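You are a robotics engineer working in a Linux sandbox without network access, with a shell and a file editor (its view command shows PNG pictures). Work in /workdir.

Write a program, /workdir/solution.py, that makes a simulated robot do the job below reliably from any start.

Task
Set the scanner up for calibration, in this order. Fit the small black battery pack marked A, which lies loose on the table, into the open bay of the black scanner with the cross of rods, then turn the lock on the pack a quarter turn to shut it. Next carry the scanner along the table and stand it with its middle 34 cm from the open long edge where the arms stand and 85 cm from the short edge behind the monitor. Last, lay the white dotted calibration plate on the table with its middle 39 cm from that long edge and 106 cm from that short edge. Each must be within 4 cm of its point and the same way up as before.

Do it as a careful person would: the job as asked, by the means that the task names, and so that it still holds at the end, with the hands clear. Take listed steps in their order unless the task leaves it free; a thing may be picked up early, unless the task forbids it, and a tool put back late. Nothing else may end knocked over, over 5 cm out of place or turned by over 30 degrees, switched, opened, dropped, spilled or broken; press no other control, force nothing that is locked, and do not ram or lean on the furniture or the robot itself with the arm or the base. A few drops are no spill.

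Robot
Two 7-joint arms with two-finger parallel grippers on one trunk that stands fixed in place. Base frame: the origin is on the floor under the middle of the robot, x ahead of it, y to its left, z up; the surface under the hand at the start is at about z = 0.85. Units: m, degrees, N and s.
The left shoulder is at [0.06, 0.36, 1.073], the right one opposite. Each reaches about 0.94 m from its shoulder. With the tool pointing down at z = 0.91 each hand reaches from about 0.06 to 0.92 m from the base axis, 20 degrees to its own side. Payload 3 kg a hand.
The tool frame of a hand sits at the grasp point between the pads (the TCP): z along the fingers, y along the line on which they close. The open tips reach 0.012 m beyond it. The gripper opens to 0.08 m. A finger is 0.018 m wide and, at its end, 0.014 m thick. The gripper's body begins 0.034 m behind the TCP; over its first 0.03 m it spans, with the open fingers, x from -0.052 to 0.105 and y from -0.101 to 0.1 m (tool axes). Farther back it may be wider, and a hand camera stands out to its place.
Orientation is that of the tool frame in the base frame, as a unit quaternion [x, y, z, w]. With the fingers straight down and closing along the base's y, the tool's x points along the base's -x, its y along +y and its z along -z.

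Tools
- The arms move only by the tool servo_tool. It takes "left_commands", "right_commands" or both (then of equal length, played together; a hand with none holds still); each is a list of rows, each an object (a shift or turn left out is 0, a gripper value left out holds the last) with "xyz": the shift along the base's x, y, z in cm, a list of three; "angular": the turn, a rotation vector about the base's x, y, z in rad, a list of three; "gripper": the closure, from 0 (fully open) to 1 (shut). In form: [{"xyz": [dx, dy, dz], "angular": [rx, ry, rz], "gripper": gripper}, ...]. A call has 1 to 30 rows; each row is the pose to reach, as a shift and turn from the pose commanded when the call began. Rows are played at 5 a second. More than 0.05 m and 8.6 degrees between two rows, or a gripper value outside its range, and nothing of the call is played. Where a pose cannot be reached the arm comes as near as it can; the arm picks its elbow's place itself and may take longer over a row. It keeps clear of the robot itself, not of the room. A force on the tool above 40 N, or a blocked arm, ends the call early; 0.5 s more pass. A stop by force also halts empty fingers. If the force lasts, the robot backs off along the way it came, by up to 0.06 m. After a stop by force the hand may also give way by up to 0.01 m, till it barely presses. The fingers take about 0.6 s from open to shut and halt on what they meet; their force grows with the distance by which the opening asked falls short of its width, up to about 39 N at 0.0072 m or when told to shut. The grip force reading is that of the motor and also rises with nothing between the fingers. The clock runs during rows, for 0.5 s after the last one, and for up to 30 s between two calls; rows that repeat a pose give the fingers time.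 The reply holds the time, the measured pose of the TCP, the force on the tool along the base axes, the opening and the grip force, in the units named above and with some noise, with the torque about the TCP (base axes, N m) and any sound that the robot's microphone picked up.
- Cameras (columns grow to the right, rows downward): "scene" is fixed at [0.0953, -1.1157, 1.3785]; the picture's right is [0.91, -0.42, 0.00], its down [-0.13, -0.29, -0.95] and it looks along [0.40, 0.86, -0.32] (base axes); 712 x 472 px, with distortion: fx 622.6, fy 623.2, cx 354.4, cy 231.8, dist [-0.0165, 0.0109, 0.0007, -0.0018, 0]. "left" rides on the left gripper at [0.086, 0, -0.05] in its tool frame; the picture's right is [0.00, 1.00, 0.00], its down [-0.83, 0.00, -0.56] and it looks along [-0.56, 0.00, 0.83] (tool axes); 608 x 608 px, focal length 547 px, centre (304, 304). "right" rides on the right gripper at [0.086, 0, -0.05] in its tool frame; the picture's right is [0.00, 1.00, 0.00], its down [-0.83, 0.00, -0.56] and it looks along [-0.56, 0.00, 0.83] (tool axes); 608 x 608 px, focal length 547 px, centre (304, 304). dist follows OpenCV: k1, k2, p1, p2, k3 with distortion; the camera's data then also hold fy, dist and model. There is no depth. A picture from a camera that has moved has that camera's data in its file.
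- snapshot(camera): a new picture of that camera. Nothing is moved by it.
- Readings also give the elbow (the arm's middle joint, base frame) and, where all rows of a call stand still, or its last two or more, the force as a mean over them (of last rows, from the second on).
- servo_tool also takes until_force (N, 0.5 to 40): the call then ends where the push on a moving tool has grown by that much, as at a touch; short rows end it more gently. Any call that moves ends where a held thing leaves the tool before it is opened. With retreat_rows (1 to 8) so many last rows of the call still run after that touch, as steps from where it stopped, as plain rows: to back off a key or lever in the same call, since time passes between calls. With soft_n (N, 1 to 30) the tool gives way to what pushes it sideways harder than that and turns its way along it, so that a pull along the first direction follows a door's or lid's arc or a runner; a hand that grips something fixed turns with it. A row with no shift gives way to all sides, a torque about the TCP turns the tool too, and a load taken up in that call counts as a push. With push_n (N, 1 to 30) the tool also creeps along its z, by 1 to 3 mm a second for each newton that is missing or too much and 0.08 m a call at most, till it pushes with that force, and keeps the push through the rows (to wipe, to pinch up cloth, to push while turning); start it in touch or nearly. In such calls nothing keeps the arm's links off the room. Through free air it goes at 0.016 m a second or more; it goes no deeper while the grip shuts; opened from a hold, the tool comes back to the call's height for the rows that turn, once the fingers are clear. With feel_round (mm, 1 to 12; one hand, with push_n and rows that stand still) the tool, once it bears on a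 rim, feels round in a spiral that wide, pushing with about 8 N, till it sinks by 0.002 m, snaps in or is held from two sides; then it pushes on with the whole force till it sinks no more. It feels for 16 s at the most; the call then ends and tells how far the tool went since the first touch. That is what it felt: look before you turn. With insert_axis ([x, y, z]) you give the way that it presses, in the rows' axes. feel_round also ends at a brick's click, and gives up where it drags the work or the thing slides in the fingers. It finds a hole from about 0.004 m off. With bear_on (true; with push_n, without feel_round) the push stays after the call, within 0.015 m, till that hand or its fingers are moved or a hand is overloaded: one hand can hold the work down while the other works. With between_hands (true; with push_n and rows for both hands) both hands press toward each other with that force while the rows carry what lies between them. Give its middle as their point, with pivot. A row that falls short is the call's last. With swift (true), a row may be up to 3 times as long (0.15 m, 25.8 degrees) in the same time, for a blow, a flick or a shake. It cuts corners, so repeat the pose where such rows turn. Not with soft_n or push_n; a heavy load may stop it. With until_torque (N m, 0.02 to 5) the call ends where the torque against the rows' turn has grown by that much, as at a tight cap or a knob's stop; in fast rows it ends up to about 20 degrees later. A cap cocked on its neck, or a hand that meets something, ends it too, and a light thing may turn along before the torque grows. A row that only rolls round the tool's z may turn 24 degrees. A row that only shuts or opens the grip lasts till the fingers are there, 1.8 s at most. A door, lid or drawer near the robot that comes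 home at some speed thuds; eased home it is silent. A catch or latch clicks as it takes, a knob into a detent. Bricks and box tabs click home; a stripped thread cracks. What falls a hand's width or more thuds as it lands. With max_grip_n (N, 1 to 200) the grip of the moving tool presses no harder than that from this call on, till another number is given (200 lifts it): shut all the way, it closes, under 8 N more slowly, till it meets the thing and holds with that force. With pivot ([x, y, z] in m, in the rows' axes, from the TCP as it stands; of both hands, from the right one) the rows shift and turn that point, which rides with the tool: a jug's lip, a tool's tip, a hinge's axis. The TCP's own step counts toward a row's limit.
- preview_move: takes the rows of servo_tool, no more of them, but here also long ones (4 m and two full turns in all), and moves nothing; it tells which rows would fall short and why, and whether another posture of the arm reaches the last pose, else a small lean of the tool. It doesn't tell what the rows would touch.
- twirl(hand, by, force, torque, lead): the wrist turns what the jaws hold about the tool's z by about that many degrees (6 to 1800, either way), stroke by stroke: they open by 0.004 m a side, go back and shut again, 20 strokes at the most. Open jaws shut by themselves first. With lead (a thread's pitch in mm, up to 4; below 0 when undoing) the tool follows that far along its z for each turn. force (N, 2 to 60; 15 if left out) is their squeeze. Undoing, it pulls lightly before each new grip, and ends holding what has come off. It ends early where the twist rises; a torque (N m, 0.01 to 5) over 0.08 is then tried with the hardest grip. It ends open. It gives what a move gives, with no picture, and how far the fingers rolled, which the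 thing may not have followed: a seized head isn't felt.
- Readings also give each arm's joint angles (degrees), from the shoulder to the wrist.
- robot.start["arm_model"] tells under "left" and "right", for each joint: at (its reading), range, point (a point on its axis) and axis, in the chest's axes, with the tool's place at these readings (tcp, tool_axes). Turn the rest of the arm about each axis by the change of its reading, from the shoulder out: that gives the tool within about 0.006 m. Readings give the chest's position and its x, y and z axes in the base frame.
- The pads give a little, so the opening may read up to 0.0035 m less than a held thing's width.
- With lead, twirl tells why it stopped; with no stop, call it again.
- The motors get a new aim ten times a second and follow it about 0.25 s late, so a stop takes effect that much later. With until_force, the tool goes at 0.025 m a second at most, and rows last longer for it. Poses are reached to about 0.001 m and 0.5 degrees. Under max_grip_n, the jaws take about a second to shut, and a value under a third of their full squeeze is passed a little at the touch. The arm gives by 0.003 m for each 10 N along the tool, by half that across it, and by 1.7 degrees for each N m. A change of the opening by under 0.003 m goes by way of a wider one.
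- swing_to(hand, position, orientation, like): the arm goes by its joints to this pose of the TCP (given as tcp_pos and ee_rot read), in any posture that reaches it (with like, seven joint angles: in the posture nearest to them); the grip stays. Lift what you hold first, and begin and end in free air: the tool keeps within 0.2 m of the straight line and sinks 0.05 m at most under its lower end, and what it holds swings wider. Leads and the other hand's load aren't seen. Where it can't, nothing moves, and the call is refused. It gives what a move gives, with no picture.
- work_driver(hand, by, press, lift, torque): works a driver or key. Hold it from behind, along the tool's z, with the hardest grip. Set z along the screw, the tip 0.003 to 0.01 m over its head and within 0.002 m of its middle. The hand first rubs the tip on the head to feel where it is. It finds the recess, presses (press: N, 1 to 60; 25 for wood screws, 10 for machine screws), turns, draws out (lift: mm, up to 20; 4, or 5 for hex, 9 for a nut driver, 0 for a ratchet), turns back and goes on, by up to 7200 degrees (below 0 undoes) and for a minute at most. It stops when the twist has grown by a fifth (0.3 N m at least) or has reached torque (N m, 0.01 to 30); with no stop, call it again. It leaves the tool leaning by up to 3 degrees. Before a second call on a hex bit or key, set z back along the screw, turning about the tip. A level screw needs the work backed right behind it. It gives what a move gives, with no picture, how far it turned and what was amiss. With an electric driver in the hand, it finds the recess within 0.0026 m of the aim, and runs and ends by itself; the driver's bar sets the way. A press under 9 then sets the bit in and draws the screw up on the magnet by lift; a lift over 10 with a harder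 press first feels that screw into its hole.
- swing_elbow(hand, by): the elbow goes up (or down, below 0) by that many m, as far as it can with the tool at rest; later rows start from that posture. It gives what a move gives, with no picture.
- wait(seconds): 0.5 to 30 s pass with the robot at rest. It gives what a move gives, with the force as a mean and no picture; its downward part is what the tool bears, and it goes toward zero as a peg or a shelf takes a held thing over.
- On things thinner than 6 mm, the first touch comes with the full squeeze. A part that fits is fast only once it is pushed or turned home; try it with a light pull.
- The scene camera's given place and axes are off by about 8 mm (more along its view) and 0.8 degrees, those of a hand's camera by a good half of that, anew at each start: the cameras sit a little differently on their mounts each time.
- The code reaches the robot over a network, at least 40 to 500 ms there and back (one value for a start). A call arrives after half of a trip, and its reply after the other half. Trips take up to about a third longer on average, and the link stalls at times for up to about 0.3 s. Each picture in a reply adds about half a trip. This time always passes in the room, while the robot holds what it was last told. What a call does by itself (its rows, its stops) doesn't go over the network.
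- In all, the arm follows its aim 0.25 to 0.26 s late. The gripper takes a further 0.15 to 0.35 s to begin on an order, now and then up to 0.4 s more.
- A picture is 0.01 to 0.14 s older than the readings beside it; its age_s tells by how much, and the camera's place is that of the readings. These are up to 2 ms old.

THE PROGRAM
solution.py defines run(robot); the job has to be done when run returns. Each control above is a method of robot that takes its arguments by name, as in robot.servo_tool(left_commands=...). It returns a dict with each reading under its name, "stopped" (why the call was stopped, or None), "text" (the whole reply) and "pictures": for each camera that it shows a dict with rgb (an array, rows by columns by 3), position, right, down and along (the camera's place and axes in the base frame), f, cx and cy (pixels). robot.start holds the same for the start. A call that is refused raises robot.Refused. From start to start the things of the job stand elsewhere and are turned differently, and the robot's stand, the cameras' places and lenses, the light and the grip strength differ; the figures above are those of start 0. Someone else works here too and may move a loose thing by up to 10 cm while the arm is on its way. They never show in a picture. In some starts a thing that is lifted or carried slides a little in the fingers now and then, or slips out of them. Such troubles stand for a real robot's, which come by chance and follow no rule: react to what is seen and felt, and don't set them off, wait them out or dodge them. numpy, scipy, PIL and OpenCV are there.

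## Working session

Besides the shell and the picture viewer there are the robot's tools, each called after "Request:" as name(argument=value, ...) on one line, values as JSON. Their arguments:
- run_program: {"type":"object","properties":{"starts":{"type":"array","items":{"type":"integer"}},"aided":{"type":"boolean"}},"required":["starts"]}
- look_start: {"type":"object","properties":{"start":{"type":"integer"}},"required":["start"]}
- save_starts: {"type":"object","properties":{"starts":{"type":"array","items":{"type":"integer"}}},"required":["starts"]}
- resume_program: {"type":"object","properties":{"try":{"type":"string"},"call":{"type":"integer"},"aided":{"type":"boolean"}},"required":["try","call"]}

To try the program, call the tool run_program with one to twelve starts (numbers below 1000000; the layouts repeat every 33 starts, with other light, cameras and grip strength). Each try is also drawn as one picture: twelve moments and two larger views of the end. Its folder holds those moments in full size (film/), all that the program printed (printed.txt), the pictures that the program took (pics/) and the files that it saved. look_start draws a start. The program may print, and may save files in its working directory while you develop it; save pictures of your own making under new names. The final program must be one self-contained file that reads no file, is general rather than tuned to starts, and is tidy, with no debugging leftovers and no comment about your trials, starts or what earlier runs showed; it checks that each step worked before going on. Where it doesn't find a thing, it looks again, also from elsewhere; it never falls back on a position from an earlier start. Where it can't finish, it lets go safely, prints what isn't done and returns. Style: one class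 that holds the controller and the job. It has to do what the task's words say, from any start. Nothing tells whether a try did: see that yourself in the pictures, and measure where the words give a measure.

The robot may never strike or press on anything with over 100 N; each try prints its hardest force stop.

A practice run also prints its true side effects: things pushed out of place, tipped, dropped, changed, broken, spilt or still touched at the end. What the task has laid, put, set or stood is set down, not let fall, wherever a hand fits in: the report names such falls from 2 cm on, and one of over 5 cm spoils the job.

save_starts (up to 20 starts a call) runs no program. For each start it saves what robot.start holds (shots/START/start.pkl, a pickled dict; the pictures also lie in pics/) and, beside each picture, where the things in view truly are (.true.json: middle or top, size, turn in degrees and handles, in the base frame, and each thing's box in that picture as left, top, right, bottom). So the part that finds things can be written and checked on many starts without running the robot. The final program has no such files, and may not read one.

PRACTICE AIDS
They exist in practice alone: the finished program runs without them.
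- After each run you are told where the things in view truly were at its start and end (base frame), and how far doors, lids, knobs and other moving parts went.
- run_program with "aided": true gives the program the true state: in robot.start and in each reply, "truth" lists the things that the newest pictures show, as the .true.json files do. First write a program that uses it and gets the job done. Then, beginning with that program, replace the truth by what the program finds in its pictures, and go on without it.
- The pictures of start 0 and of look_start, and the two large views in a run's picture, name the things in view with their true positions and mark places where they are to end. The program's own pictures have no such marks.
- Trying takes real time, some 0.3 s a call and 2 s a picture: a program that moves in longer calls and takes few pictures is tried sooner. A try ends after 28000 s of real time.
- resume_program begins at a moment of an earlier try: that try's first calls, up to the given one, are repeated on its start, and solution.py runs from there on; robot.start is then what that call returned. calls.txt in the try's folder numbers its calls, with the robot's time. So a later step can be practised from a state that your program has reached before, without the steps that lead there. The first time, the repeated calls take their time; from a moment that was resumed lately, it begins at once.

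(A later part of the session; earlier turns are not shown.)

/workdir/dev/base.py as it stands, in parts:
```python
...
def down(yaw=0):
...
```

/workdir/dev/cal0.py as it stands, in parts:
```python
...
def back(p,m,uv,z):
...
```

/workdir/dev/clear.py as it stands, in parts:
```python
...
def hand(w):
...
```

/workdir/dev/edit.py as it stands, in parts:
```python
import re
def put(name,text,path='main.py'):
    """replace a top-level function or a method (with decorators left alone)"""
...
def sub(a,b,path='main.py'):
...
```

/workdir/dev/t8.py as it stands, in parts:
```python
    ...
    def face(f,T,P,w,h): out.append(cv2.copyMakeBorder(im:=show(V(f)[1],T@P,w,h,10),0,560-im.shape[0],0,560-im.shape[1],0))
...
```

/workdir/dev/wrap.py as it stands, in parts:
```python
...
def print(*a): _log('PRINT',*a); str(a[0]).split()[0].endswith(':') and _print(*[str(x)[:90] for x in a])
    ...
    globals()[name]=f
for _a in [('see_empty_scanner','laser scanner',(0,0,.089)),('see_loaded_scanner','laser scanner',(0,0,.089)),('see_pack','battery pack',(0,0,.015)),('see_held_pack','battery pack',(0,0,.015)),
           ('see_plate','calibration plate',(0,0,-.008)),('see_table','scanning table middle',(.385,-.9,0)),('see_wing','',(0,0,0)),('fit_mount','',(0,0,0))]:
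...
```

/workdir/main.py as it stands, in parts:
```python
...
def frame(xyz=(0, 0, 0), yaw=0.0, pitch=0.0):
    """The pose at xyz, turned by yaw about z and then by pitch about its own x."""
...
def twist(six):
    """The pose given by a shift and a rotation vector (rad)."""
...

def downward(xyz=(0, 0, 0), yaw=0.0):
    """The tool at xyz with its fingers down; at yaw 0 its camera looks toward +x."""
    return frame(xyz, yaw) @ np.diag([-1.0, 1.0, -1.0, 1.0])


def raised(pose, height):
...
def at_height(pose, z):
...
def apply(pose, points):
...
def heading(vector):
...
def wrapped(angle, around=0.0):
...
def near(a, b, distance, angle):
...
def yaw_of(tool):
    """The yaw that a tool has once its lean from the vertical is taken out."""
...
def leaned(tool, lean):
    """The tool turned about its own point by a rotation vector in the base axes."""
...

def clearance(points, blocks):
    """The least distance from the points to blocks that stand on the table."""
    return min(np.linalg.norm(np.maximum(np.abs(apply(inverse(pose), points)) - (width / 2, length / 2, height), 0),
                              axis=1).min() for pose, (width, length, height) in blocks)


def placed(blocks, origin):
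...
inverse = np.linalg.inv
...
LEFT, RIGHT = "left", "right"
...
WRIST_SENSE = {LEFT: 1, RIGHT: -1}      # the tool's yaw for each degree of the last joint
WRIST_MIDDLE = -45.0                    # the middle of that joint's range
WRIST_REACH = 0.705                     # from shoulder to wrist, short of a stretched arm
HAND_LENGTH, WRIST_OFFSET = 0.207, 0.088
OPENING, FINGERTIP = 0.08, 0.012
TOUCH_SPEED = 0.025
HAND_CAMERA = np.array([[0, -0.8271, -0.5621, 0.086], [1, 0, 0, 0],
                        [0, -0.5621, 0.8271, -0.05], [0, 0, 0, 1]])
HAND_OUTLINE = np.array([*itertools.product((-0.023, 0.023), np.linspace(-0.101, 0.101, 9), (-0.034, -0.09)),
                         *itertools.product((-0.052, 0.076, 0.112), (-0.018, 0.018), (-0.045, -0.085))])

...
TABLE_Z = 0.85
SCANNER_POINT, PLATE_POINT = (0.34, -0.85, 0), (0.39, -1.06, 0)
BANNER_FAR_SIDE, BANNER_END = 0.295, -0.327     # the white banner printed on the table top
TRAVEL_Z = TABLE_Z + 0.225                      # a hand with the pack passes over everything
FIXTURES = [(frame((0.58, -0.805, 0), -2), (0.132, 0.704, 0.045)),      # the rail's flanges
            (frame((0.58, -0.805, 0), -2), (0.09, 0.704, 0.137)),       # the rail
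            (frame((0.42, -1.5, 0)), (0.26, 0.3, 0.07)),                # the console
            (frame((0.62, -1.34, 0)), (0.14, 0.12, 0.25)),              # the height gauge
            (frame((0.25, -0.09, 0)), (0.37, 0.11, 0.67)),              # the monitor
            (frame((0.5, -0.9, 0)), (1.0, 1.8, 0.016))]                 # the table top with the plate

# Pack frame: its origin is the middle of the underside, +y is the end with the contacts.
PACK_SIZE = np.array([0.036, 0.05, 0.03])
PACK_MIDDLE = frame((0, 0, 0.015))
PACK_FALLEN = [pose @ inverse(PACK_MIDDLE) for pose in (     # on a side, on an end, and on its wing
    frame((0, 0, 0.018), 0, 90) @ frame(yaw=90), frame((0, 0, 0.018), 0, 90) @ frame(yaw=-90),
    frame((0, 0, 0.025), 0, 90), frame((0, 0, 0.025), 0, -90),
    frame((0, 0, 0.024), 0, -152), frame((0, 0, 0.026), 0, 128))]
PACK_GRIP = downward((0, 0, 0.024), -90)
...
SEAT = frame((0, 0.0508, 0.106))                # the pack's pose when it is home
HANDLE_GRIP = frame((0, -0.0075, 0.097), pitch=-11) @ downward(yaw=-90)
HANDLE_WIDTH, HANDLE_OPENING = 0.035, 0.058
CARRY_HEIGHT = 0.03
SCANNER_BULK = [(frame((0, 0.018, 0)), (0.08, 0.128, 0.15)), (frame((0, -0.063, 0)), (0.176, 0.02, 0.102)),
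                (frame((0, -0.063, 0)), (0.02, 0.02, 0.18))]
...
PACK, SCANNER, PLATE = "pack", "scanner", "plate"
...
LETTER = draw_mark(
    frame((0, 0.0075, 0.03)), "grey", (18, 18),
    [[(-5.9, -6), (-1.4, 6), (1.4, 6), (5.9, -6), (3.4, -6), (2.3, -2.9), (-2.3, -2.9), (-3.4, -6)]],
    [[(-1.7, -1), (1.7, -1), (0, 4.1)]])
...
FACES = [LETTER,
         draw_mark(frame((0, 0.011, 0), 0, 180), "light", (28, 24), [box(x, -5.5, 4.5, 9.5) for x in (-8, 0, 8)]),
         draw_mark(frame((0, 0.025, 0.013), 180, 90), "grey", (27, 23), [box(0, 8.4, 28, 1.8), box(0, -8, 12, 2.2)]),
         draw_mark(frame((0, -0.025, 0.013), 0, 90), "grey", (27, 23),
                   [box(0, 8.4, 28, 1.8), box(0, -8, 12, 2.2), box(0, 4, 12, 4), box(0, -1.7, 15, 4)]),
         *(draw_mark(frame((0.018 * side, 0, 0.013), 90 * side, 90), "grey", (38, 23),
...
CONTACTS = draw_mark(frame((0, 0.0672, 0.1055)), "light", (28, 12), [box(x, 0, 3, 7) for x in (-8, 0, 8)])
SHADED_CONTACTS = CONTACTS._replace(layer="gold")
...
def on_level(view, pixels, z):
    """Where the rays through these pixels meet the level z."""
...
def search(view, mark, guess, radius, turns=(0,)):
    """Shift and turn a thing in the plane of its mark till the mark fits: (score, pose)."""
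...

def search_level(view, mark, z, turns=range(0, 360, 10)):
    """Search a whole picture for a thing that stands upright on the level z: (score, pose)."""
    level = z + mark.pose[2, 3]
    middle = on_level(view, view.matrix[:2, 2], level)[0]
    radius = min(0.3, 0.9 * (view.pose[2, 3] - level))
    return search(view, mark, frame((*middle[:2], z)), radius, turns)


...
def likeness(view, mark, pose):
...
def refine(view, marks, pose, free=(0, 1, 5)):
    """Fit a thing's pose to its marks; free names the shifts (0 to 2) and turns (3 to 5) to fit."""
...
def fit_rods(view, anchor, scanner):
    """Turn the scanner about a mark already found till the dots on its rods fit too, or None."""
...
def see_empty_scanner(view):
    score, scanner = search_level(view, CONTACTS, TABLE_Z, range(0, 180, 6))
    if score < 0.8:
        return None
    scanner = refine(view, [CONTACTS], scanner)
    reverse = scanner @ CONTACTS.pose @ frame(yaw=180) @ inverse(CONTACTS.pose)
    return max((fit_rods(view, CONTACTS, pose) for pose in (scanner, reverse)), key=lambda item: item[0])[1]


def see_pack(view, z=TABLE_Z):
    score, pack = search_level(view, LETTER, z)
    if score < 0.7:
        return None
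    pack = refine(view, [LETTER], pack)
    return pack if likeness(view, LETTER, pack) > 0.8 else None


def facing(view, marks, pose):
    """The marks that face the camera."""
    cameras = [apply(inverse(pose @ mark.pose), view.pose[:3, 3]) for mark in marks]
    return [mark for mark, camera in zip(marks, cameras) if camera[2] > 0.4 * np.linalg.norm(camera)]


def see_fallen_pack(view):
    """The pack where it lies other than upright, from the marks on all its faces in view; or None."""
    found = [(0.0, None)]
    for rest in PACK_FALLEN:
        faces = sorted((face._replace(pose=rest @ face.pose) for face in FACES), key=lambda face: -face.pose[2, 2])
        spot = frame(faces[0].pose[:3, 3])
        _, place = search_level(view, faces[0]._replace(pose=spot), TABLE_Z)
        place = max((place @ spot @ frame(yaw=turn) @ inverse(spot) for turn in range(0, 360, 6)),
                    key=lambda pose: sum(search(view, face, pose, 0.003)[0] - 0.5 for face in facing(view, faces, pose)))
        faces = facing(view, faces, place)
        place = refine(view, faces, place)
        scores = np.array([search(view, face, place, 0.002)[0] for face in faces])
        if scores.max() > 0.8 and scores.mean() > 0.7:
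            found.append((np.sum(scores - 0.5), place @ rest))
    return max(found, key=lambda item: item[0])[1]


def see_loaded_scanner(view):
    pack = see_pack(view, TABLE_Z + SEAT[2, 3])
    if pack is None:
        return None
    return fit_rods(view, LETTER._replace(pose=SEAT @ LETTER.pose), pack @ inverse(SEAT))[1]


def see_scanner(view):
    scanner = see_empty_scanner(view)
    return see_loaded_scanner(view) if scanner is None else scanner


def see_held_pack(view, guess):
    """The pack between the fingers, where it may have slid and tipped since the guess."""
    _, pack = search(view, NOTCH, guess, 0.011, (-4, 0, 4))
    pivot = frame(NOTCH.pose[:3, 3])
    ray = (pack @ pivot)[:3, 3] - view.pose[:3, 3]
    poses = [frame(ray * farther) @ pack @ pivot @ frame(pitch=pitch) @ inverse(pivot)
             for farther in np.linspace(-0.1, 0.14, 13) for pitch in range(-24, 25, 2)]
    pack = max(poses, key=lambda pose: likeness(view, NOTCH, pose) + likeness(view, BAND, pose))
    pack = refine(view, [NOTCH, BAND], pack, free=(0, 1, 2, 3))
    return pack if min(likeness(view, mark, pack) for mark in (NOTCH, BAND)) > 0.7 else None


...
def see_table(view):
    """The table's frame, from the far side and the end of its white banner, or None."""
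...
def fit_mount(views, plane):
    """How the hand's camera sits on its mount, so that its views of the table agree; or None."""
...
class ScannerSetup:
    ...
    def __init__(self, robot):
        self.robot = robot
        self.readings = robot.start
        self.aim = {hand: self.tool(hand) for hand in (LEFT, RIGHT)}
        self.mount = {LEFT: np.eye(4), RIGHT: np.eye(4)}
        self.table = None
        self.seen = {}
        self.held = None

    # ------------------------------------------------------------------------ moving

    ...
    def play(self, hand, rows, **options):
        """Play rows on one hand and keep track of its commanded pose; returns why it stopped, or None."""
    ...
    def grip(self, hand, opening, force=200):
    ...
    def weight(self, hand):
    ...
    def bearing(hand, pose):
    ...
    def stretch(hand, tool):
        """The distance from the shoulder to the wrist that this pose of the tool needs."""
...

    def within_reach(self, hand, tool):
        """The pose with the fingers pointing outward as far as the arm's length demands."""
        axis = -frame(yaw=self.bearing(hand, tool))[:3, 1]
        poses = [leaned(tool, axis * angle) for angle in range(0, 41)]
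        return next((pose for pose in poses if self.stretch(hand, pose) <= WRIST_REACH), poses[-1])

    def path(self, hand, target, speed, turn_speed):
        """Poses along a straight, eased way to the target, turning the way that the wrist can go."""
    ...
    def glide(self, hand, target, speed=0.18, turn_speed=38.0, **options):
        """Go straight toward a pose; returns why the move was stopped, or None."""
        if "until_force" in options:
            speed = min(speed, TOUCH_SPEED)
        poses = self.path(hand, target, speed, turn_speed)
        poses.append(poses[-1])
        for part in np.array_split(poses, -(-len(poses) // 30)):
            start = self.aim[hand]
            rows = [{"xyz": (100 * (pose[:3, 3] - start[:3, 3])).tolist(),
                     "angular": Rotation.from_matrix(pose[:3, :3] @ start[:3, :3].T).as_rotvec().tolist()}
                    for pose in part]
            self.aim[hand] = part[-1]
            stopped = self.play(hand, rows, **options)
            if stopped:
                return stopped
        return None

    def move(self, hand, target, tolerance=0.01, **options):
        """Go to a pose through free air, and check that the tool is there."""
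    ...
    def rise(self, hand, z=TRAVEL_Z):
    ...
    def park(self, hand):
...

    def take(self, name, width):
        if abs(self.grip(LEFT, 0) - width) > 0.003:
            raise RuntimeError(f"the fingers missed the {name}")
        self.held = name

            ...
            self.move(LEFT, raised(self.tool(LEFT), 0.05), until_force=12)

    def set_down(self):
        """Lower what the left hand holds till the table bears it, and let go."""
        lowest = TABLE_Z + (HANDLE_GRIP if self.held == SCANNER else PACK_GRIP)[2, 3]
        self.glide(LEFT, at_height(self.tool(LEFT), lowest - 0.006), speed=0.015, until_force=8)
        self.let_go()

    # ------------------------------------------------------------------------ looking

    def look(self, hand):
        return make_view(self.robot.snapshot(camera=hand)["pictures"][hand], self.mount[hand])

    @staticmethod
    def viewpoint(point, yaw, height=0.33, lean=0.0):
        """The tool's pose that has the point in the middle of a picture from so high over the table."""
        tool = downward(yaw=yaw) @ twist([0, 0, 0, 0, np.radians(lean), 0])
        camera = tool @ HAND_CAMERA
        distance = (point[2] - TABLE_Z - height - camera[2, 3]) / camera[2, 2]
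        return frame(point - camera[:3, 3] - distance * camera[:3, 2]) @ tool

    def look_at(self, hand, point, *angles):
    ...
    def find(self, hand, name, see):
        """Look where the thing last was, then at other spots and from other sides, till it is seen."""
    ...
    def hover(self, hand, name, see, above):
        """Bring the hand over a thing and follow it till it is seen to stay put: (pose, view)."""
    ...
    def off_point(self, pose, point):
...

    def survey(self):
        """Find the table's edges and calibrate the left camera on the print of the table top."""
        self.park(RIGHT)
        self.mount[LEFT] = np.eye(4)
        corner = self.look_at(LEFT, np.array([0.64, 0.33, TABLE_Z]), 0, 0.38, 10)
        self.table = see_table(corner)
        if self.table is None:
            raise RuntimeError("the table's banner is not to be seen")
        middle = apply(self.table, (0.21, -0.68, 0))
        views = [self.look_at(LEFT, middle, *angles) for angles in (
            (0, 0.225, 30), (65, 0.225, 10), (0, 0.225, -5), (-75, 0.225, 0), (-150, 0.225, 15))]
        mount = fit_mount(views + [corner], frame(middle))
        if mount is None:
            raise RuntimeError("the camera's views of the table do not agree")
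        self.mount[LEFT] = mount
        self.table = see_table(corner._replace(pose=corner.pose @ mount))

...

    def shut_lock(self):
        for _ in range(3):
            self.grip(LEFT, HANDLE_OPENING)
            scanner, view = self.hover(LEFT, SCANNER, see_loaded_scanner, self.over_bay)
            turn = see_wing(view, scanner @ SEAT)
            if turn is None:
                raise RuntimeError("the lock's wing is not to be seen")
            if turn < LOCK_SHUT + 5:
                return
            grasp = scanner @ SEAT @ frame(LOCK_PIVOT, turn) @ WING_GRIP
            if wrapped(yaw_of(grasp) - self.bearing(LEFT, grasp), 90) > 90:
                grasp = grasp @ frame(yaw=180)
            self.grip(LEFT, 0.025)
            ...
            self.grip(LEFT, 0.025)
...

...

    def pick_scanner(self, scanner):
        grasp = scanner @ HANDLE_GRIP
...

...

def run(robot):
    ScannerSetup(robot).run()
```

```bash
cd /workdir && python - <<'EOF'
import sys; sys.path.insert(0,'dev')
from edit import *
put('downward','''def downward(xyz=(0, 0, 0), yaw=0.0, tip=0.0):
    """The tool at xyz with its fingers down. At yaw 0 its camera looks toward +x; tip raises the camera."""
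    return frame(xyz, yaw) @ twist([0, 0, 0, 0, np.radians(180 + tip), 0])
''')
put('clearance','''def clearance(points, blocks):
    """The least distance from the points to blocks that stand on the table; below 0 inside one."""
    beyond = np.vstack([np.abs(apply(inverse(pose), points)) - (width / 2, length / 2, height)
                        for pose, (width, length, height) in blocks])
    return np.min(np.linalg.norm(np.maximum(beyond, 0), axis=1) + np.minimum(beyond.max(axis=1), 0))
''')
sub('''                         *itertools.product((-0.052, 0.076, 0.112), (-0.018, 0.018), (-0.045, -0.085))])''',
'''                         *itertools.product((-0.052, 0.076, 0.112), (-0.018, 0.018), (-0.045, -0.085)),
                         *itertools.product((-0.04, 0, 0.04), (-0.04, 0, 0.04), (-0.1, -0.14, -0.2))])''')
sub('''WRIST_MIDDLE = -45.0                    # the middle of that joint's range''','''WRIST_MIDDLE, WRIST_PLAY = -45.0, 155.0  # that joint's range: its middle, and how far it goes either way''')
sub("OPENING, FINGERTIP = 0.08, 0.012\n","OPENING, FINGERTIP = 0.08, 0.012\nSQUEEZE = 0.008                         # closing so far past a thing's width gives the full grip\n")
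sub("(frame((0.5, -0.9, 0)), (1.0, 1.8, 0.016))]                 # the table top with the plate","(frame((0.5, -0.9, -0.05)), (1.0, 1.8, 0.05))]              # the table top")
sub("BANNER_FAR_SIDE, BANNER_END","FREE_SPOT = (0.2, -0.8, 0)                      # where there is room to take the pack anew\nBANNER_FAR_SIDE, BANNER_END")
sub("PACK_SIZE = np.array([0.036, 0.05, 0.03])","PACK_WIDTH, PACK_HEIGHT = 0.036, 0.03")
sub('''PACK_FALLEN = [pose @ inverse(PACK_MIDDLE) for pose in (     # on a side, on an end, and on its wing
    frame((0, 0, 0.018), 0, 90)''','''PACK_RESTS = [pose @ inverse(PACK_MIDDLE) for pose in (     # upright, on a side, on an end, on its wing
    PACK_MIDDLE, frame((0, 0, 0.018), 0, 90)''')
sub('''    frame((0, 0, 0.025), 0, 90), frame((0, 0, 0.025), 0, -90),
    frame((0, 0, 0.024), 0, -152),''','''    frame((0, 0, 0.025), 0, 90), frame((0, 0, 0.025), 0, -90),
    frame((0, 0, 0.024), 0, -152),''')
sub("CARRY_HEIGHT = 0.03","CARRY_HEIGHT = 0.025")
s=open('main.py').read()
a=s.index('def see_pack('); b=s.index('def see_scanner(')
s=s[:a]+'''def see_loaded_scanner(view):
    letter = LETTER._replace(pose=SEAT @ LETTER.pose)
    score, scanner = search_level(view, letter)
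    if score < 0.7:
        return None
    scanner = refine(view, [letter], scanner)
    return fit_rods(view, letter, scanner)[1] if likeness(view, letter, scanner) > 0.8 else None


'''+s[b:]
open('main.py','w').write(s)
put('search_level','''def search_level(view, mark, turns=range(0, 360, 10)):
    """Search a whole picture for a level mark on a thing that stands on the table: (score, pose)."""
    level = TABLE_Z + mark.pose[2, 3]
    middle = on_level(view, view.matrix[:2, 2], level)[0]
    radius = min(0.3, 0.9 * (view.pose[2, 3] - level))
    return search(view, mark, frame((*middle[:2], TABLE_Z)), radius, turns)
''')
sub("search_level(view, CONTACTS, TABLE_Z, range(0, 180, 6))","search_level(view, CONTACTS, range(0, 180, 6))")
sub('''def see_held_pack(view, guess):''','''def facing(view, marks, pose):
    """The marks that face the camera."""
    cameras = [apply(inverse(pose @ mark.pose), view.pose[:3, 3]) for mark in marks]
    return [mark for mark, camera in zip(marks, cameras) if camera[2] > 0.4 * np.linalg.norm(camera)]


def fit_resting_pack(view, rest):
    """The pack, if it rests on the table in this way, by all its faces in view: (evidence, pose or None)."""
    top, *sides = sorted((face._replace(pose=rest @ face.pose) for face in FACES), key=lambda face: -face.pose[2, 2])
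    spot = frame(top.pose[:3, 3])

    def scores(pose):
        return np.array([search(view, face, pose, 0.0025)[0] for face in [top] + facing(view, sides, pose)])

    _, place = search_level(view, top._replace(pose=spot))
    place = max((place @ spot @ frame(yaw=turn) @ inverse(spot) for turn in range(0, 360, 6)),
                key=lambda pose: np.sum(scores(pose) - 0.5))
    place = refine(view, [top], place)
    found = scores(place)
    return (np.sum(found - 0.5), place @ rest) if found[0] > 0.78 and found.mean() > 0.68 else (0, None)


def see_upright_pack(view):
    return fit_resting_pack(view, PACK_RESTS[0])[1]


def see_loose_pack(view):
    pack = see_upright_pack(view)
    if pack is None:
        _, pack = max((fit_resting_pack(view, rest) for rest in PACK_RESTS[1:]), key=lambda item: item[0])
    return pack


def see_held_pack(view, guess):''')
put('viewpoint','''    def viewpoint(point, yaw, height=0.33, tip=0.0):
        """The tool's pose that has the point in the middle of a picture from so high over the table."""
        tool = downward(yaw=yaw, tip=tip)
        camera = tool @ HAND_CAMERA
        distance = (point[2] - TABLE_Z - height - camera[2, 3]) / camera[2, 2]
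        return frame(point - camera[:3, 3] - distance * camera[:3, 2]) @ tool
''')
sub("        self.held = None\n\n    # ---","        self.held, self.held_width = None, 0.0\n\n    # ---")
sub('''            if stopped:
                return stopped
        return None''','''            if self.slipped():
                return f"the {self.held} slipped out of the fingers"
            if stopped:
                return stopped
        return None''')
put('travel','''    def room(self, poses):
        """How far the hand stays from the scanner and the fixtures in these poses."""
        blocks = placed(FIXTURES, self.table) + placed(SCANNER_BULK, self.seen[SCANNER])
        return clearance(np.vstack([apply(pose, HAND_OUTLINE) for pose in poses]), blocks)

    def travel(self, hand, target, tolerance=0.01):
        """Go to a pose in the air by way of a height that clears the things; feel the way into a tight place."""
        low = target[2, 3] < TRAVEL_Z - 0.01
        if not near(at_height(self.tool(hand), 0), at_height(target, 0), 0.015, 20):
            self.rise(hand)
            if low:
                self.move(hand, self.within_reach(hand, at_height(target, TRAVEL_Z)), 0.03)
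        target = self.within_reach(hand, target)
        guard = {"until_force": 6} if low and self.room([target]) < 0.03 else {}
        self.move(hand, target, tolerance, **guard)
''')
s=open('main.py').read()
a=s.index('    def take(self'); b=s.index('    # ------------------------------------------------------------------------ looking')
s=s[:a]+'''    def take(self, name, width, slack=0.003):
        self.held_width = self.grip(LEFT, width - SQUEEZE)
        if not width - 0.003 < self.held_width < width + slack:
            raise RuntimeError(f"the fingers missed the {name}")
        self.held = name

    def slipped(self):
        return self.held is not None and self.width(LEFT) < min(self.held_width - SQUEEZE / 2, 0.032)

    def let_go(self, opening=HANDLE_OPENING):
        """Open the left hand, note where what it held is left, and draw back."""
        if self.held is not None:
            self.seen[self.held] = self.tool(LEFT) @ inverse(HANDLE_GRIP if self.held == SCANNER else PACK_GRIP)
        self.held = None
        self.grip(LEFT, max(opening, self.width(LEFT)))
        if self.tool(LEFT)[2, 3] < TRAVEL_Z - 0.065:
            self.move(LEFT, raised(self.tool(LEFT), 0.05), until_force=12)

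    def set_down(self, lowest, opening=HANDLE_OPENING):
        """Lower what the left hand holds till the table bears it, and let go."""
        self.glide(LEFT, at_height(self.tool(LEFT), TABLE_Z + lowest), speed=0.015, until_force=8)
        self.let_go(opening)

'''+s[b:]
a=s.index('    def survey(self'); b=s.index('    def shut_lock(self')
s=s[:a]+'''    def find_banner(self):
        """A view that shows the banner's corner, with the table's frame as it appears there."""
        for x, y in ((0.64, 0.33), (0.56, 0.4), (0.72, 0.4), (0.72, 0.22), (0.56, 0.22)):
            view = self.look_at(LEFT, (x, y, TABLE_Z), 0, 0.38, 10)
            table = see_table(view)
            if table is not None:
                return view, table
        raise RuntimeError("the table's banner is not to be seen")

    def survey(self):
        """Find the table's edges and calibrate the left camera on the print of the table top."""
        self.park(RIGHT)
        corner, table = self.find_banner()
        for along in (-0.68, -0.8):
            middle = apply(table, (0.21, along, 0))
            views = [self.look_at(LEFT, middle, *angles) for angles in (
                (0, 0.225, 30), (65, 0.225, 10), (0, 0.225, -5), (-75, 0.225, 0), (-150, 0.225, 15))]
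            mount = fit_mount(views + [corner], frame(middle))
            if mount is not None:
                finer = see_table(corner._replace(pose=corner.pose @ mount))
                self.mount[LEFT], self.table = mount, table if finer is None else finer
                return
        raise RuntimeError("the camera's views of the table do not agree")

    # ------------------------------------------------------------------------ the pack

    @staticmethod
    def over_bay(scanner):
        return at_height(scanner @ SEAT @ PACK_GRIP, TRAVEL_Z)

    def can_take(self, grasp):
        wrist = wrapped(yaw_of(grasp) - self.bearing(LEFT, grasp) - WRIST_MIDDLE)
        return abs(wrist) < WRIST_PLAY and self.stretch(LEFT, grasp) < WRIST_REACH and self.room([grasp]) > 0.006

    def ready(self, pack):
        """Whether the pack lies so that it can be taken the way the bay needs it."""
        return pack[2, 2] > 0.9 and self.can_take(pack @ PACK_GRIP)

    def over_pack(self, pack):
        if not self.ready(pack):
            raise RuntimeError("the pack has come to lie awkwardly")
        return raised(pack @ PACK_GRIP, 0.05)

    def lay_pack_aside(self, wrist, tip):
        spot = frame(apply(self.table, FREE_SPOT))
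        self.travel(LEFT, downward(spot[:3, 3] + (0, 0, 0.055), self.bearing(LEFT, spot) + wrist, tip))
        self.set_down(0.016, OPENING)

    def rearrange_pack(self, pack):
        """Roll a fallen pack toward upright; first bring one that is hemmed in to where there is room."""
        middle = (pack @ PACK_MIDDLE)[:3, 3]
        middle[2] = max(middle[2] + 0.003, TABLE_Z + 0.022)
        upright = pack[2, 2] > 0.9
        wanted = yaw_of(pack @ PACK_GRIP) if upright else heading(-pack[:3, 2])
        plans = [] if upright else [(downward(middle, wanted, -22), -90, 54)]
        plans += [(downward(middle, wanted + turn + skew, tip), WRIST_MIDDLE + turn / 2, tip)
                  for skew, tip, turn in itertools.product((0, 20, -20), (0, -22, 35), (0, 180, 90, -90))]
        plan = next((plan for plan in plans if self.can_take(plan[0])), None)
        if plan is None:
            return self.make_way(pack)
        grasp, *release = plan
        self.grip(LEFT, OPENING)
        self.travel(LEFT, raised(grasp, 0.05))
        self.move(LEFT, grasp, 0.003, until_force=6)
        self.take(PACK, PACK_HEIGHT, 0.04)
        self.move(LEFT, raised(grasp, 0.04), until_force=10)
        self.lay_pack_aside(*release)

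    def pick_pack(self):
        for _ in range(6):
            pack = self.find(LEFT, PACK, see_loose_pack)
            if self.ready(pack):
                break
            self.rearrange_pack(pack)
        self.grip(LEFT, 0.07)
        pack, _ = self.hover(LEFT, PACK, see_upright_pack, self.over_pack)
        self.move(LEFT, raised(pack @ PACK_GRIP, 0.035), 0.003)
        self.move(LEFT, pack @ PACK_GRIP, 0.003, until_force=6)
        self.take(PACK, PACK_WIDTH)

    def insert_pack(self):
        """Line the pack up with the bay's contacts by sight, then push it home by feel."""
        scanner, view = self.hover(LEFT, SCANNER, see_empty_scanner, self.over_bay)
        for height in (0.03, 0.016):
            pack = see_held_pack(view, self.tool(LEFT) @ inverse(PACK_GRIP))
            if pack is None:
                self.lay_pack_aside(WRIST_MIDDLE, 0)
                raise RuntimeError("the pack sits askew in the fingers")
            hold = inverse(pack) @ self.tool(LEFT)
            self.move(LEFT, raised(scanner @ SEAT @ hold, height), 0.003, until_force=5)
            view = self.look(LEFT)
            score, found = search(view, SHADED_CONTACTS, scanner, 0.005)
            if score < 0.7:
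                raise RuntimeError("the bay is no longer under the pack")
            scanner = refine(view, [SHADED_CONTACTS], found, free=(0, 1))
        home = scanner @ SEAT @ hold
        self.glide(LEFT, raised(home, -0.004), speed=0.008, until_force=5)
        for push in ({"push_n": 8}, {"push_n": 10, "feel_round": 3}):
            if self.slipped():
                break
            self.play(LEFT, [{}] * 8, **push)
            if self.tool(LEFT)[2, 3] < home[2, 3] + 0.004:
                return self.let_go()
        raise RuntimeError("the pack does not go into the bay")

    def press_pack(self, scanner):
        """Press a pack that lies in the bay with the fingertips, and feel that it is home."""
        touch = scanner @ SEAT @ LETTER.pose @ downward((0, 0, FINGERTIP), -90)
        self.grip(LEFT, 0)
        self.glide(LEFT, raised(touch, -0.004), until_force=5)
        self.play(LEFT, [{}] * 8, push_n=10)
        if self.tool(LEFT)[2, 3] > touch[2, 3] + 0.004:
            self.let_go()
            self.move(LEFT, raised(scanner @ SEAT @ PACK_GRIP, 0.006), until_force=6)
            self.take(PACK, PACK_WIDTH)
            raise RuntimeError("the pack lay on the bay's rim")
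        self.rise(LEFT)

    def fit_pack(self):
        """Leaves the pack home in the bay, as felt and then seen with the hand clear."""
        if self.held is None:
            scanner, view = self.hover(LEFT, SCANNER, see_scanner, self.over_bay)
            if see_loaded_scanner(view) is not None:
                return self.press_pack(scanner)
            self.pick_pack()
        self.insert_pack()
        _, view = self.hover(LEFT, SCANNER, see_scanner, self.over_bay)
        if see_loaded_scanner(view) is None:
            raise RuntimeError("the pack did not stay in the bay")

'''+s[b:]
a=s.index('    def pick_scanner(self'); b=s.index('def run(robot)')
s=s[:a]+'''    def carry(self, scanner, stops):
        """Lift the scanner by its handle, take it low and slowly through these poses, and stand it down."""
        grasp = scanner @ HANDLE_GRIP
        self.grip(LEFT, HANDLE_OPENING)
        self.move(LEFT, self.within_reach(LEFT, raised(grasp, 0.11)))
        self.move(LEFT, raised(grasp, 0.06), 0.003, until_force=5)
        self.move(LEFT, grasp, 0.003, until_force=5)
        self.take(SCANNER, HANDLE_WIDTH)
        self.move(LEFT, raised(grasp, CARRY_HEIGHT), speed=0.04)
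        for pose in stops:
            if self.weight(LEFT) < 6:
                raise RuntimeError("the scanner does not hang free")
            self.move(LEFT, raised(pose @ HANDLE_GRIP, CARRY_HEIGHT), turn_speed=14, until_force=6)
        self.set_down(HANDLE_GRIP[2, 3] - 0.006)

    def make_way(self, pack):
        """Stand the scanner a little farther from a pack that lies too close to it for the hand."""
        scanner, _ = self.hover(LEFT, SCANNER, see_empty_scanner, self.over_bay)
        corners = [(x, y, 0.05) for x in (-0.1, 0, 0.1) for y in (-0.08, 0, 0.12)]
        places = [frame(0.09 * frame(yaw=yaw)[:3, 0]) @ scanner for yaw in range(0, 360, 15)]
        places = [place for place in places if self.stretch(LEFT, place @ HANDLE_GRIP) < WRIST_REACH
                  and clearance(apply(place, corners), placed(FIXTURES, self.table)) > 0.01]
        if not places or not near(scanner, pack, 0.2, 360):
            raise RuntimeError("the hand has no room to take the pack")
        middle = (pack @ PACK_MIDDLE)[:3, 3]
        self.carry(scanner, [max(places, key=lambda place: clearance([middle], placed(SCANNER_BULK, place)))])

    def place_scanner(self, tolerance=0.025):
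        """Bring the scanner to its point clear of the rail, with its bay to the shoulder to gain reach."""
        goal = frame(apply(self.table, SCANNER_POINT))
        goal = goal @ frame(yaw=self.bearing(LEFT, goal) + 90)
        while self.stretch(LEFT, raised(goal @ HANDLE_GRIP, 0.05)) > WRIST_REACH + 0.005:
            goal = goal @ frame((0, 0.001, 0))
        for _ in range(3):
            scanner, _ = self.hover(LEFT, SCANNER, see_loaded_scanner, self.over_bay)
            if self.off_point(scanner, SCANNER_POINT) < tolerance:
                return self.park(LEFT)
            aside = frame(self.table[:3, 0] * (self.table[:3, 0] @ (goal - scanner)[:3, 3])) @ scanner
            self.carry(scanner, [aside, goal])
        raise RuntimeError("the scanner does not stay at its point")

    # ------------------------------------------------------------------------ the plate

    def plan_slide(self, plate):
        """Where the fingertips press on the plate and where they take it, with room for the hand."""
        middle = plate[:3, 3]
        way = np.append((apply(self.table, PLATE_POINT) - middle)[:2], 0)
        contact = middle + 0.025 * way / np.linalg.norm(way) + (0, 0, FINGERTIP)
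        plans = []
        for share, lean, yaw in itertools.product((1, 0.6, 0.3), (0, 20), range(-90, 181, 15)):
            tool = self.within_reach(RIGHT, downward(contact, yaw), lean)
            poses = [frame(way * part) @ tool for part in np.linspace(0, share, 16)]
            merit = min(self.room(poses), 0.025) + 0.015 * share - 2e-4 * lean - 1e-5 * abs(yaw)
            plans.append((merit, poses[0], poses[-1]))
        return max(plans, key=lambda plan: plan[0])[1:]

    def over_plate(self, plate):
        return self.viewpoint(plate[:3, 3], yaw_of(self.plan_slide(plate)[0]), 0.26)

    def lay_plate(self):
        """The plate is wider than the fingers open, so they press on its face and slide it."""
        for _ in range(6):
            if self.off_point(self.find(RIGHT, PLATE, see_plate), PLATE_POINT) < 0.018:
                return self.park(RIGHT)
            self.grip(RIGHT, 0)
            plate, _ = self.hover(RIGHT, PLATE, see_plate, self.over_plate)
            begin, end = self.plan_slide(plate)
            self.travel(RIGHT, raised(begin, 0.03))
            if not self.glide(RIGHT, raised(begin, -0.007), speed=0.02, until_force=4):
                raise RuntimeError("the fingers found no plate")
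            self.play(RIGHT, [{}] * 5, push_n=12)
            if not near(self.tool(RIGHT), begin, 0.008, 5):
                raise RuntimeError("the hand met something before the plate")
            self.glide(RIGHT, at_height(end, self.tool(RIGHT)[2, 3]), speed=0.04, push_n=12)
            self.seen[PLATE] = frame((self.tool(RIGHT) - begin)[:3, 3]) @ plate
            self.move(RIGHT, raised(self.tool(RIGHT), 0.03), speed=0.05)
        raise RuntimeError("the plate does not come to its point")

    # ------------------------------------------------------------------------ the whole job

    def inspect(self):
        """See that the lock and the scanner are still as they were left."""
        self.shut_lock()
        self.place_scanner(tolerance=0.034)

    def recover(self):
        """After a setback, keep a pack that is still held; otherwise free the hand."""
        self.readings = self.robot.wait(seconds=0.5)
        if self.held is None or self.slipped():
            self.let_go()
        elif self.held == SCANNER:
            self.set_down(HANDLE_GRIP[2, 3] - 0.006)

    def withdraw(self):
        self.recover()
        if self.held == PACK:
            self.lay_pack_aside(WRIST_MIDDLE, 0)
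        self.park(LEFT)
        self.park(RIGHT)

    def attempt(self, step):
        for retry in range(8):
            try:
                if retry:
                    self.recover()
                step()
                return True
            except (RuntimeError, self.robot.Refused) as setback:
                print(f"{step.__name__}: {setback}")
        return False

    def run(self):
        steps = [(self.survey, "find the table's edges"), (self.fit_pack, "fit the battery pack"),
                 (self.shut_lock, "shut the lock"), (self.place_scanner, "stand the scanner at its point"),
                 (self.lay_plate, "lay the plate at its point"), (self.inspect, "check the scanner at the end")]
        while steps and self.attempt(steps[0][0]):
            steps.pop(0)
        if steps:
            self.attempt(self.withdraw)
            print("Not done:", "; ".join(task for _, task in steps))
        else:
            print("Done: the pack is locked in, and the scanner and the plate are at their points.")


'''+s[b:]
open('main.py','w').write(s)
put('within_reach','''    def within_reach(self, hand, tool, least=0):
        """The pose with the fingers pointing outward by the least angle, or as far as the arm's length demands."""
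        axis = -frame(yaw=self.bearing(hand, tool))[:3, 1]
        for angle in range(least, 41):
            pose = leaned(tool, axis * angle)
            if self.stretch(hand, pose) <= WRIST_REACH:
                break
        return pose
''')
sub("('see_pack','battery pack',(0,0,.015))","('see_loose_pack','battery pack',(0,0,.015)),('see_upright_pack','battery pack',(0,0,.015))",'dev/wrap.py')
EOF
grep -h -A2 "PRINT touch" runs/01[123]_*/log.txt | grep -v TRUE | sed 's/ q\[[^]]*\]//' | grep -v "^--" | cut -c1-150 | grep -v "l3 " | tail -44
```

```text
PRINT touch [ 0.177  -1.222  -1.5096] True
#43 t=83.1 servo l8 [0.6964, 0.4571, 0.9807] y-50.6 l1.3 F[1.65, -1.65, 6.26] Tz0.04 w0.0358 {'push_n': 8} 
PRINT touch [ 0.1907 -0.3401  0.2966] True
#43 t=78.4 servo l8 [0.7283, 0.3288, 0.9807] y4.8 l0.2 F[-4.59, 2.01, 6.64] Tz0.02 w0.0353 {'push_n': 8} 
PRINT touch [-0.2592  0.0539  0.0397] True
#43 t=78.4 servo l8 [0.6225, 0.3854, 0.9791] y-25.5 l0.8 F[-1.66, -0.06, 6.54] Tz0.21 w0.0358 {'push_n': 8} 
PRINT touch [-0.1245  0.4196  1.0455] True
#45 t=86.9 servo l8 [0.8478, 0.4628, 0.9806] y-99.0 l0.3 F[2.53, 0.7, 6.33] Tz0.02 w0.0357 {'push_n': 8} 
PRINT touch [-0.1212 -0.169   0.3184] True
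#43 t=88.7 servo l8 [0.7627, 0.3566, 0.9806] y109.7 l0.2 F[-4.17, 0.68, 6.54] Tz0.0 w0.0354 {'push_n': 8} 
PRINT touch [ 0.1168 -0.5567 -1.2374] True
#43 t=93.1 servo l8 [0.7543, 0.3786, 0.9826] y-125.5 l0.9 F[-3.49, -0.85, 6.3] Tz-0.01 w0.0355 {'push_n': 8} 
PRINT touch [0.0271 0.3503 7.9645] False
#45 t=103.8 servo l8 [0.7999, 0.3329, 0.9805] y143.7 l0.3 F[-1.19, 0.7, 4.11] Tz-0.02 w0.0358 {'push_n': 8} ['heard: snap']
PRINT touch [0.1223 0.6838 1.4217] True
#43 t=80.7 servo l8 [0.7854, 0.343, 0.9798] y-110.0 l0.2 F[-3.58, 0.94, 6.17] Tz-0.02 w0.0357 {'push_n': 8} 
PRINT touch [-0.3648 -0.1474  0.3901] True
#43 t=87.3 servo l8 [0.8004, 0.4077, 0.9878] y-147.5 l0.9 F[-2.2, 0.08, 6.4] Tz-0.02 w0.0355 {'push_n': 8} 
PRINT touch [-0.1192 -0.272  -0.1758] True
#43 t=84.1 servo l8 [0.7641, 0.3736, 0.9809] y-155.8 l0.6 F[-3.87, -0.21, 6.01] Tz-0.07 w0.0358 {'push_n': 8} 
PRINT touch [-0.7466  1.1354  1.297 ] True
#54 t=98.9 servo l8 [0.6535, 0.3644, 0.9808] y-11.7 l0.3 F[-4.52, -0.68, 6.75] Tz-0.04 w0.0357 {'push_n': 8} 
PRINT touch [-0.0424  0.4398  6.9176] False
#43 t=85.1 servo l8 [0.8152, 0.3702, 0.9802] y179.7 l0.2 F[-2.52, -0.01, 4.67] Tz-0.04 w0.0357 {'push_n': 8} ['heard: snap']
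PRINT touch [-0.2158 -0.845   6.0804] False
#43 t=97.4 servo l8 [0.688, 0.3, 0.9807] y114.7 l1.0 F[-1.48, 2.38, 5.14] Tz-0.04 w0.0361 {'push_n': 8} ['heard: snap']
PRINT touch [-0.0685  0.1281  0.5452] True
#43 t=92.3 servo l8 [0.7144, 0.3782, 0.9809] y-51.3 l0.1 F[-1.85, 0.04, 6.62] Tz0.0 w0.0359 {'push_n': 8} 
PRINT touch [0.1193 0.4277 6.9609] False
#45 t=88.7 servo l8 [0.7502, 0.2689, 0.9796] y150.8 l0.0 F[-2.18, 0.44, 4.44] Tz-0.05 w0.0358 {'push_n': 8} ['heard: snap']
PRINT touch [ 0.0318 -0.5678 -0.0289] True
#55 t=116.1 servo l8 [0.7193, 0.354, 0.9803] y-52.3 l0.2 F[-2.33, -0.29, 6.39] Tz-0.01 w0.0356 {'push_n': 8} 
PRINT touch [ 0.1982 -0.408   0.7406] True
#43 t=94.0 servo l8 [0.7211, 0.4028, 0.9809] y19.0 l0.3 F[-1.45, -0.29, 6.75] Tz0.0 w0.0356 {'push_n': 8} 
PRINT touch [-0.1736 -0.1605 -0.4141] True
#43 t=84.7 servo l8 [0.7495, 0.4215, 0.9806] y-119.9 l0.3 F[0.98, 0.58, 6.52] Tz0.04 w0.0357 {'push_n': 8} 
PRINT touch [0.4898 0.5694 0.6091] True
#68 t=143.8 servo l8 [0.7292, 0.3286, 0.98] y49.5 l0.3 F[-4.86, -0.92, 6.68] Tz0.05 w0.0358 {'push_n': 8} 
PRINT touch [-0.4489 -0.8752  6.1387] False
#43 t=85.6 servo l8 [0.7851, 0.381, 0.9812] y132.6 l0.4 F[-3.4, 2.77, 4.65] Tz-0.02 w0.0359 {'push_n': 8} ['heard: snap']
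PRINT touch [0.1154 0.5896 3.3225] True
#44 t=88.4 servo l8 [0.7829, 0.3449, 0.9803] y121.2 l0.6 F[1.57, -2.58, 6.26] Tz0.02 w0.0354 {'push_n': 8} 
PRINT touch [ 0.4816 -0.8545  5.0923] False
#43 t=88.1 servo l8 [0.7885, 0.447, 0.9846] y-62.7 l0.3 F[-4.25, 0.3, 6.05] Tz-0.01 w0.0359 {'push_n': 8} Traceback (most recent call last):
  File "<stdin>", line 19, in <module>
  File "/workdir/dev/edit.py", line 11, in sub
    s=open(path).read(); assert s.count(a)==1,(s.count(a),a); open(path,'w').write(s.replace(a,b))
                                ^^^^^^^^^^^^^
AssertionError: (2, 'BANNER_FAR_SIDE, BANNER_END')
```

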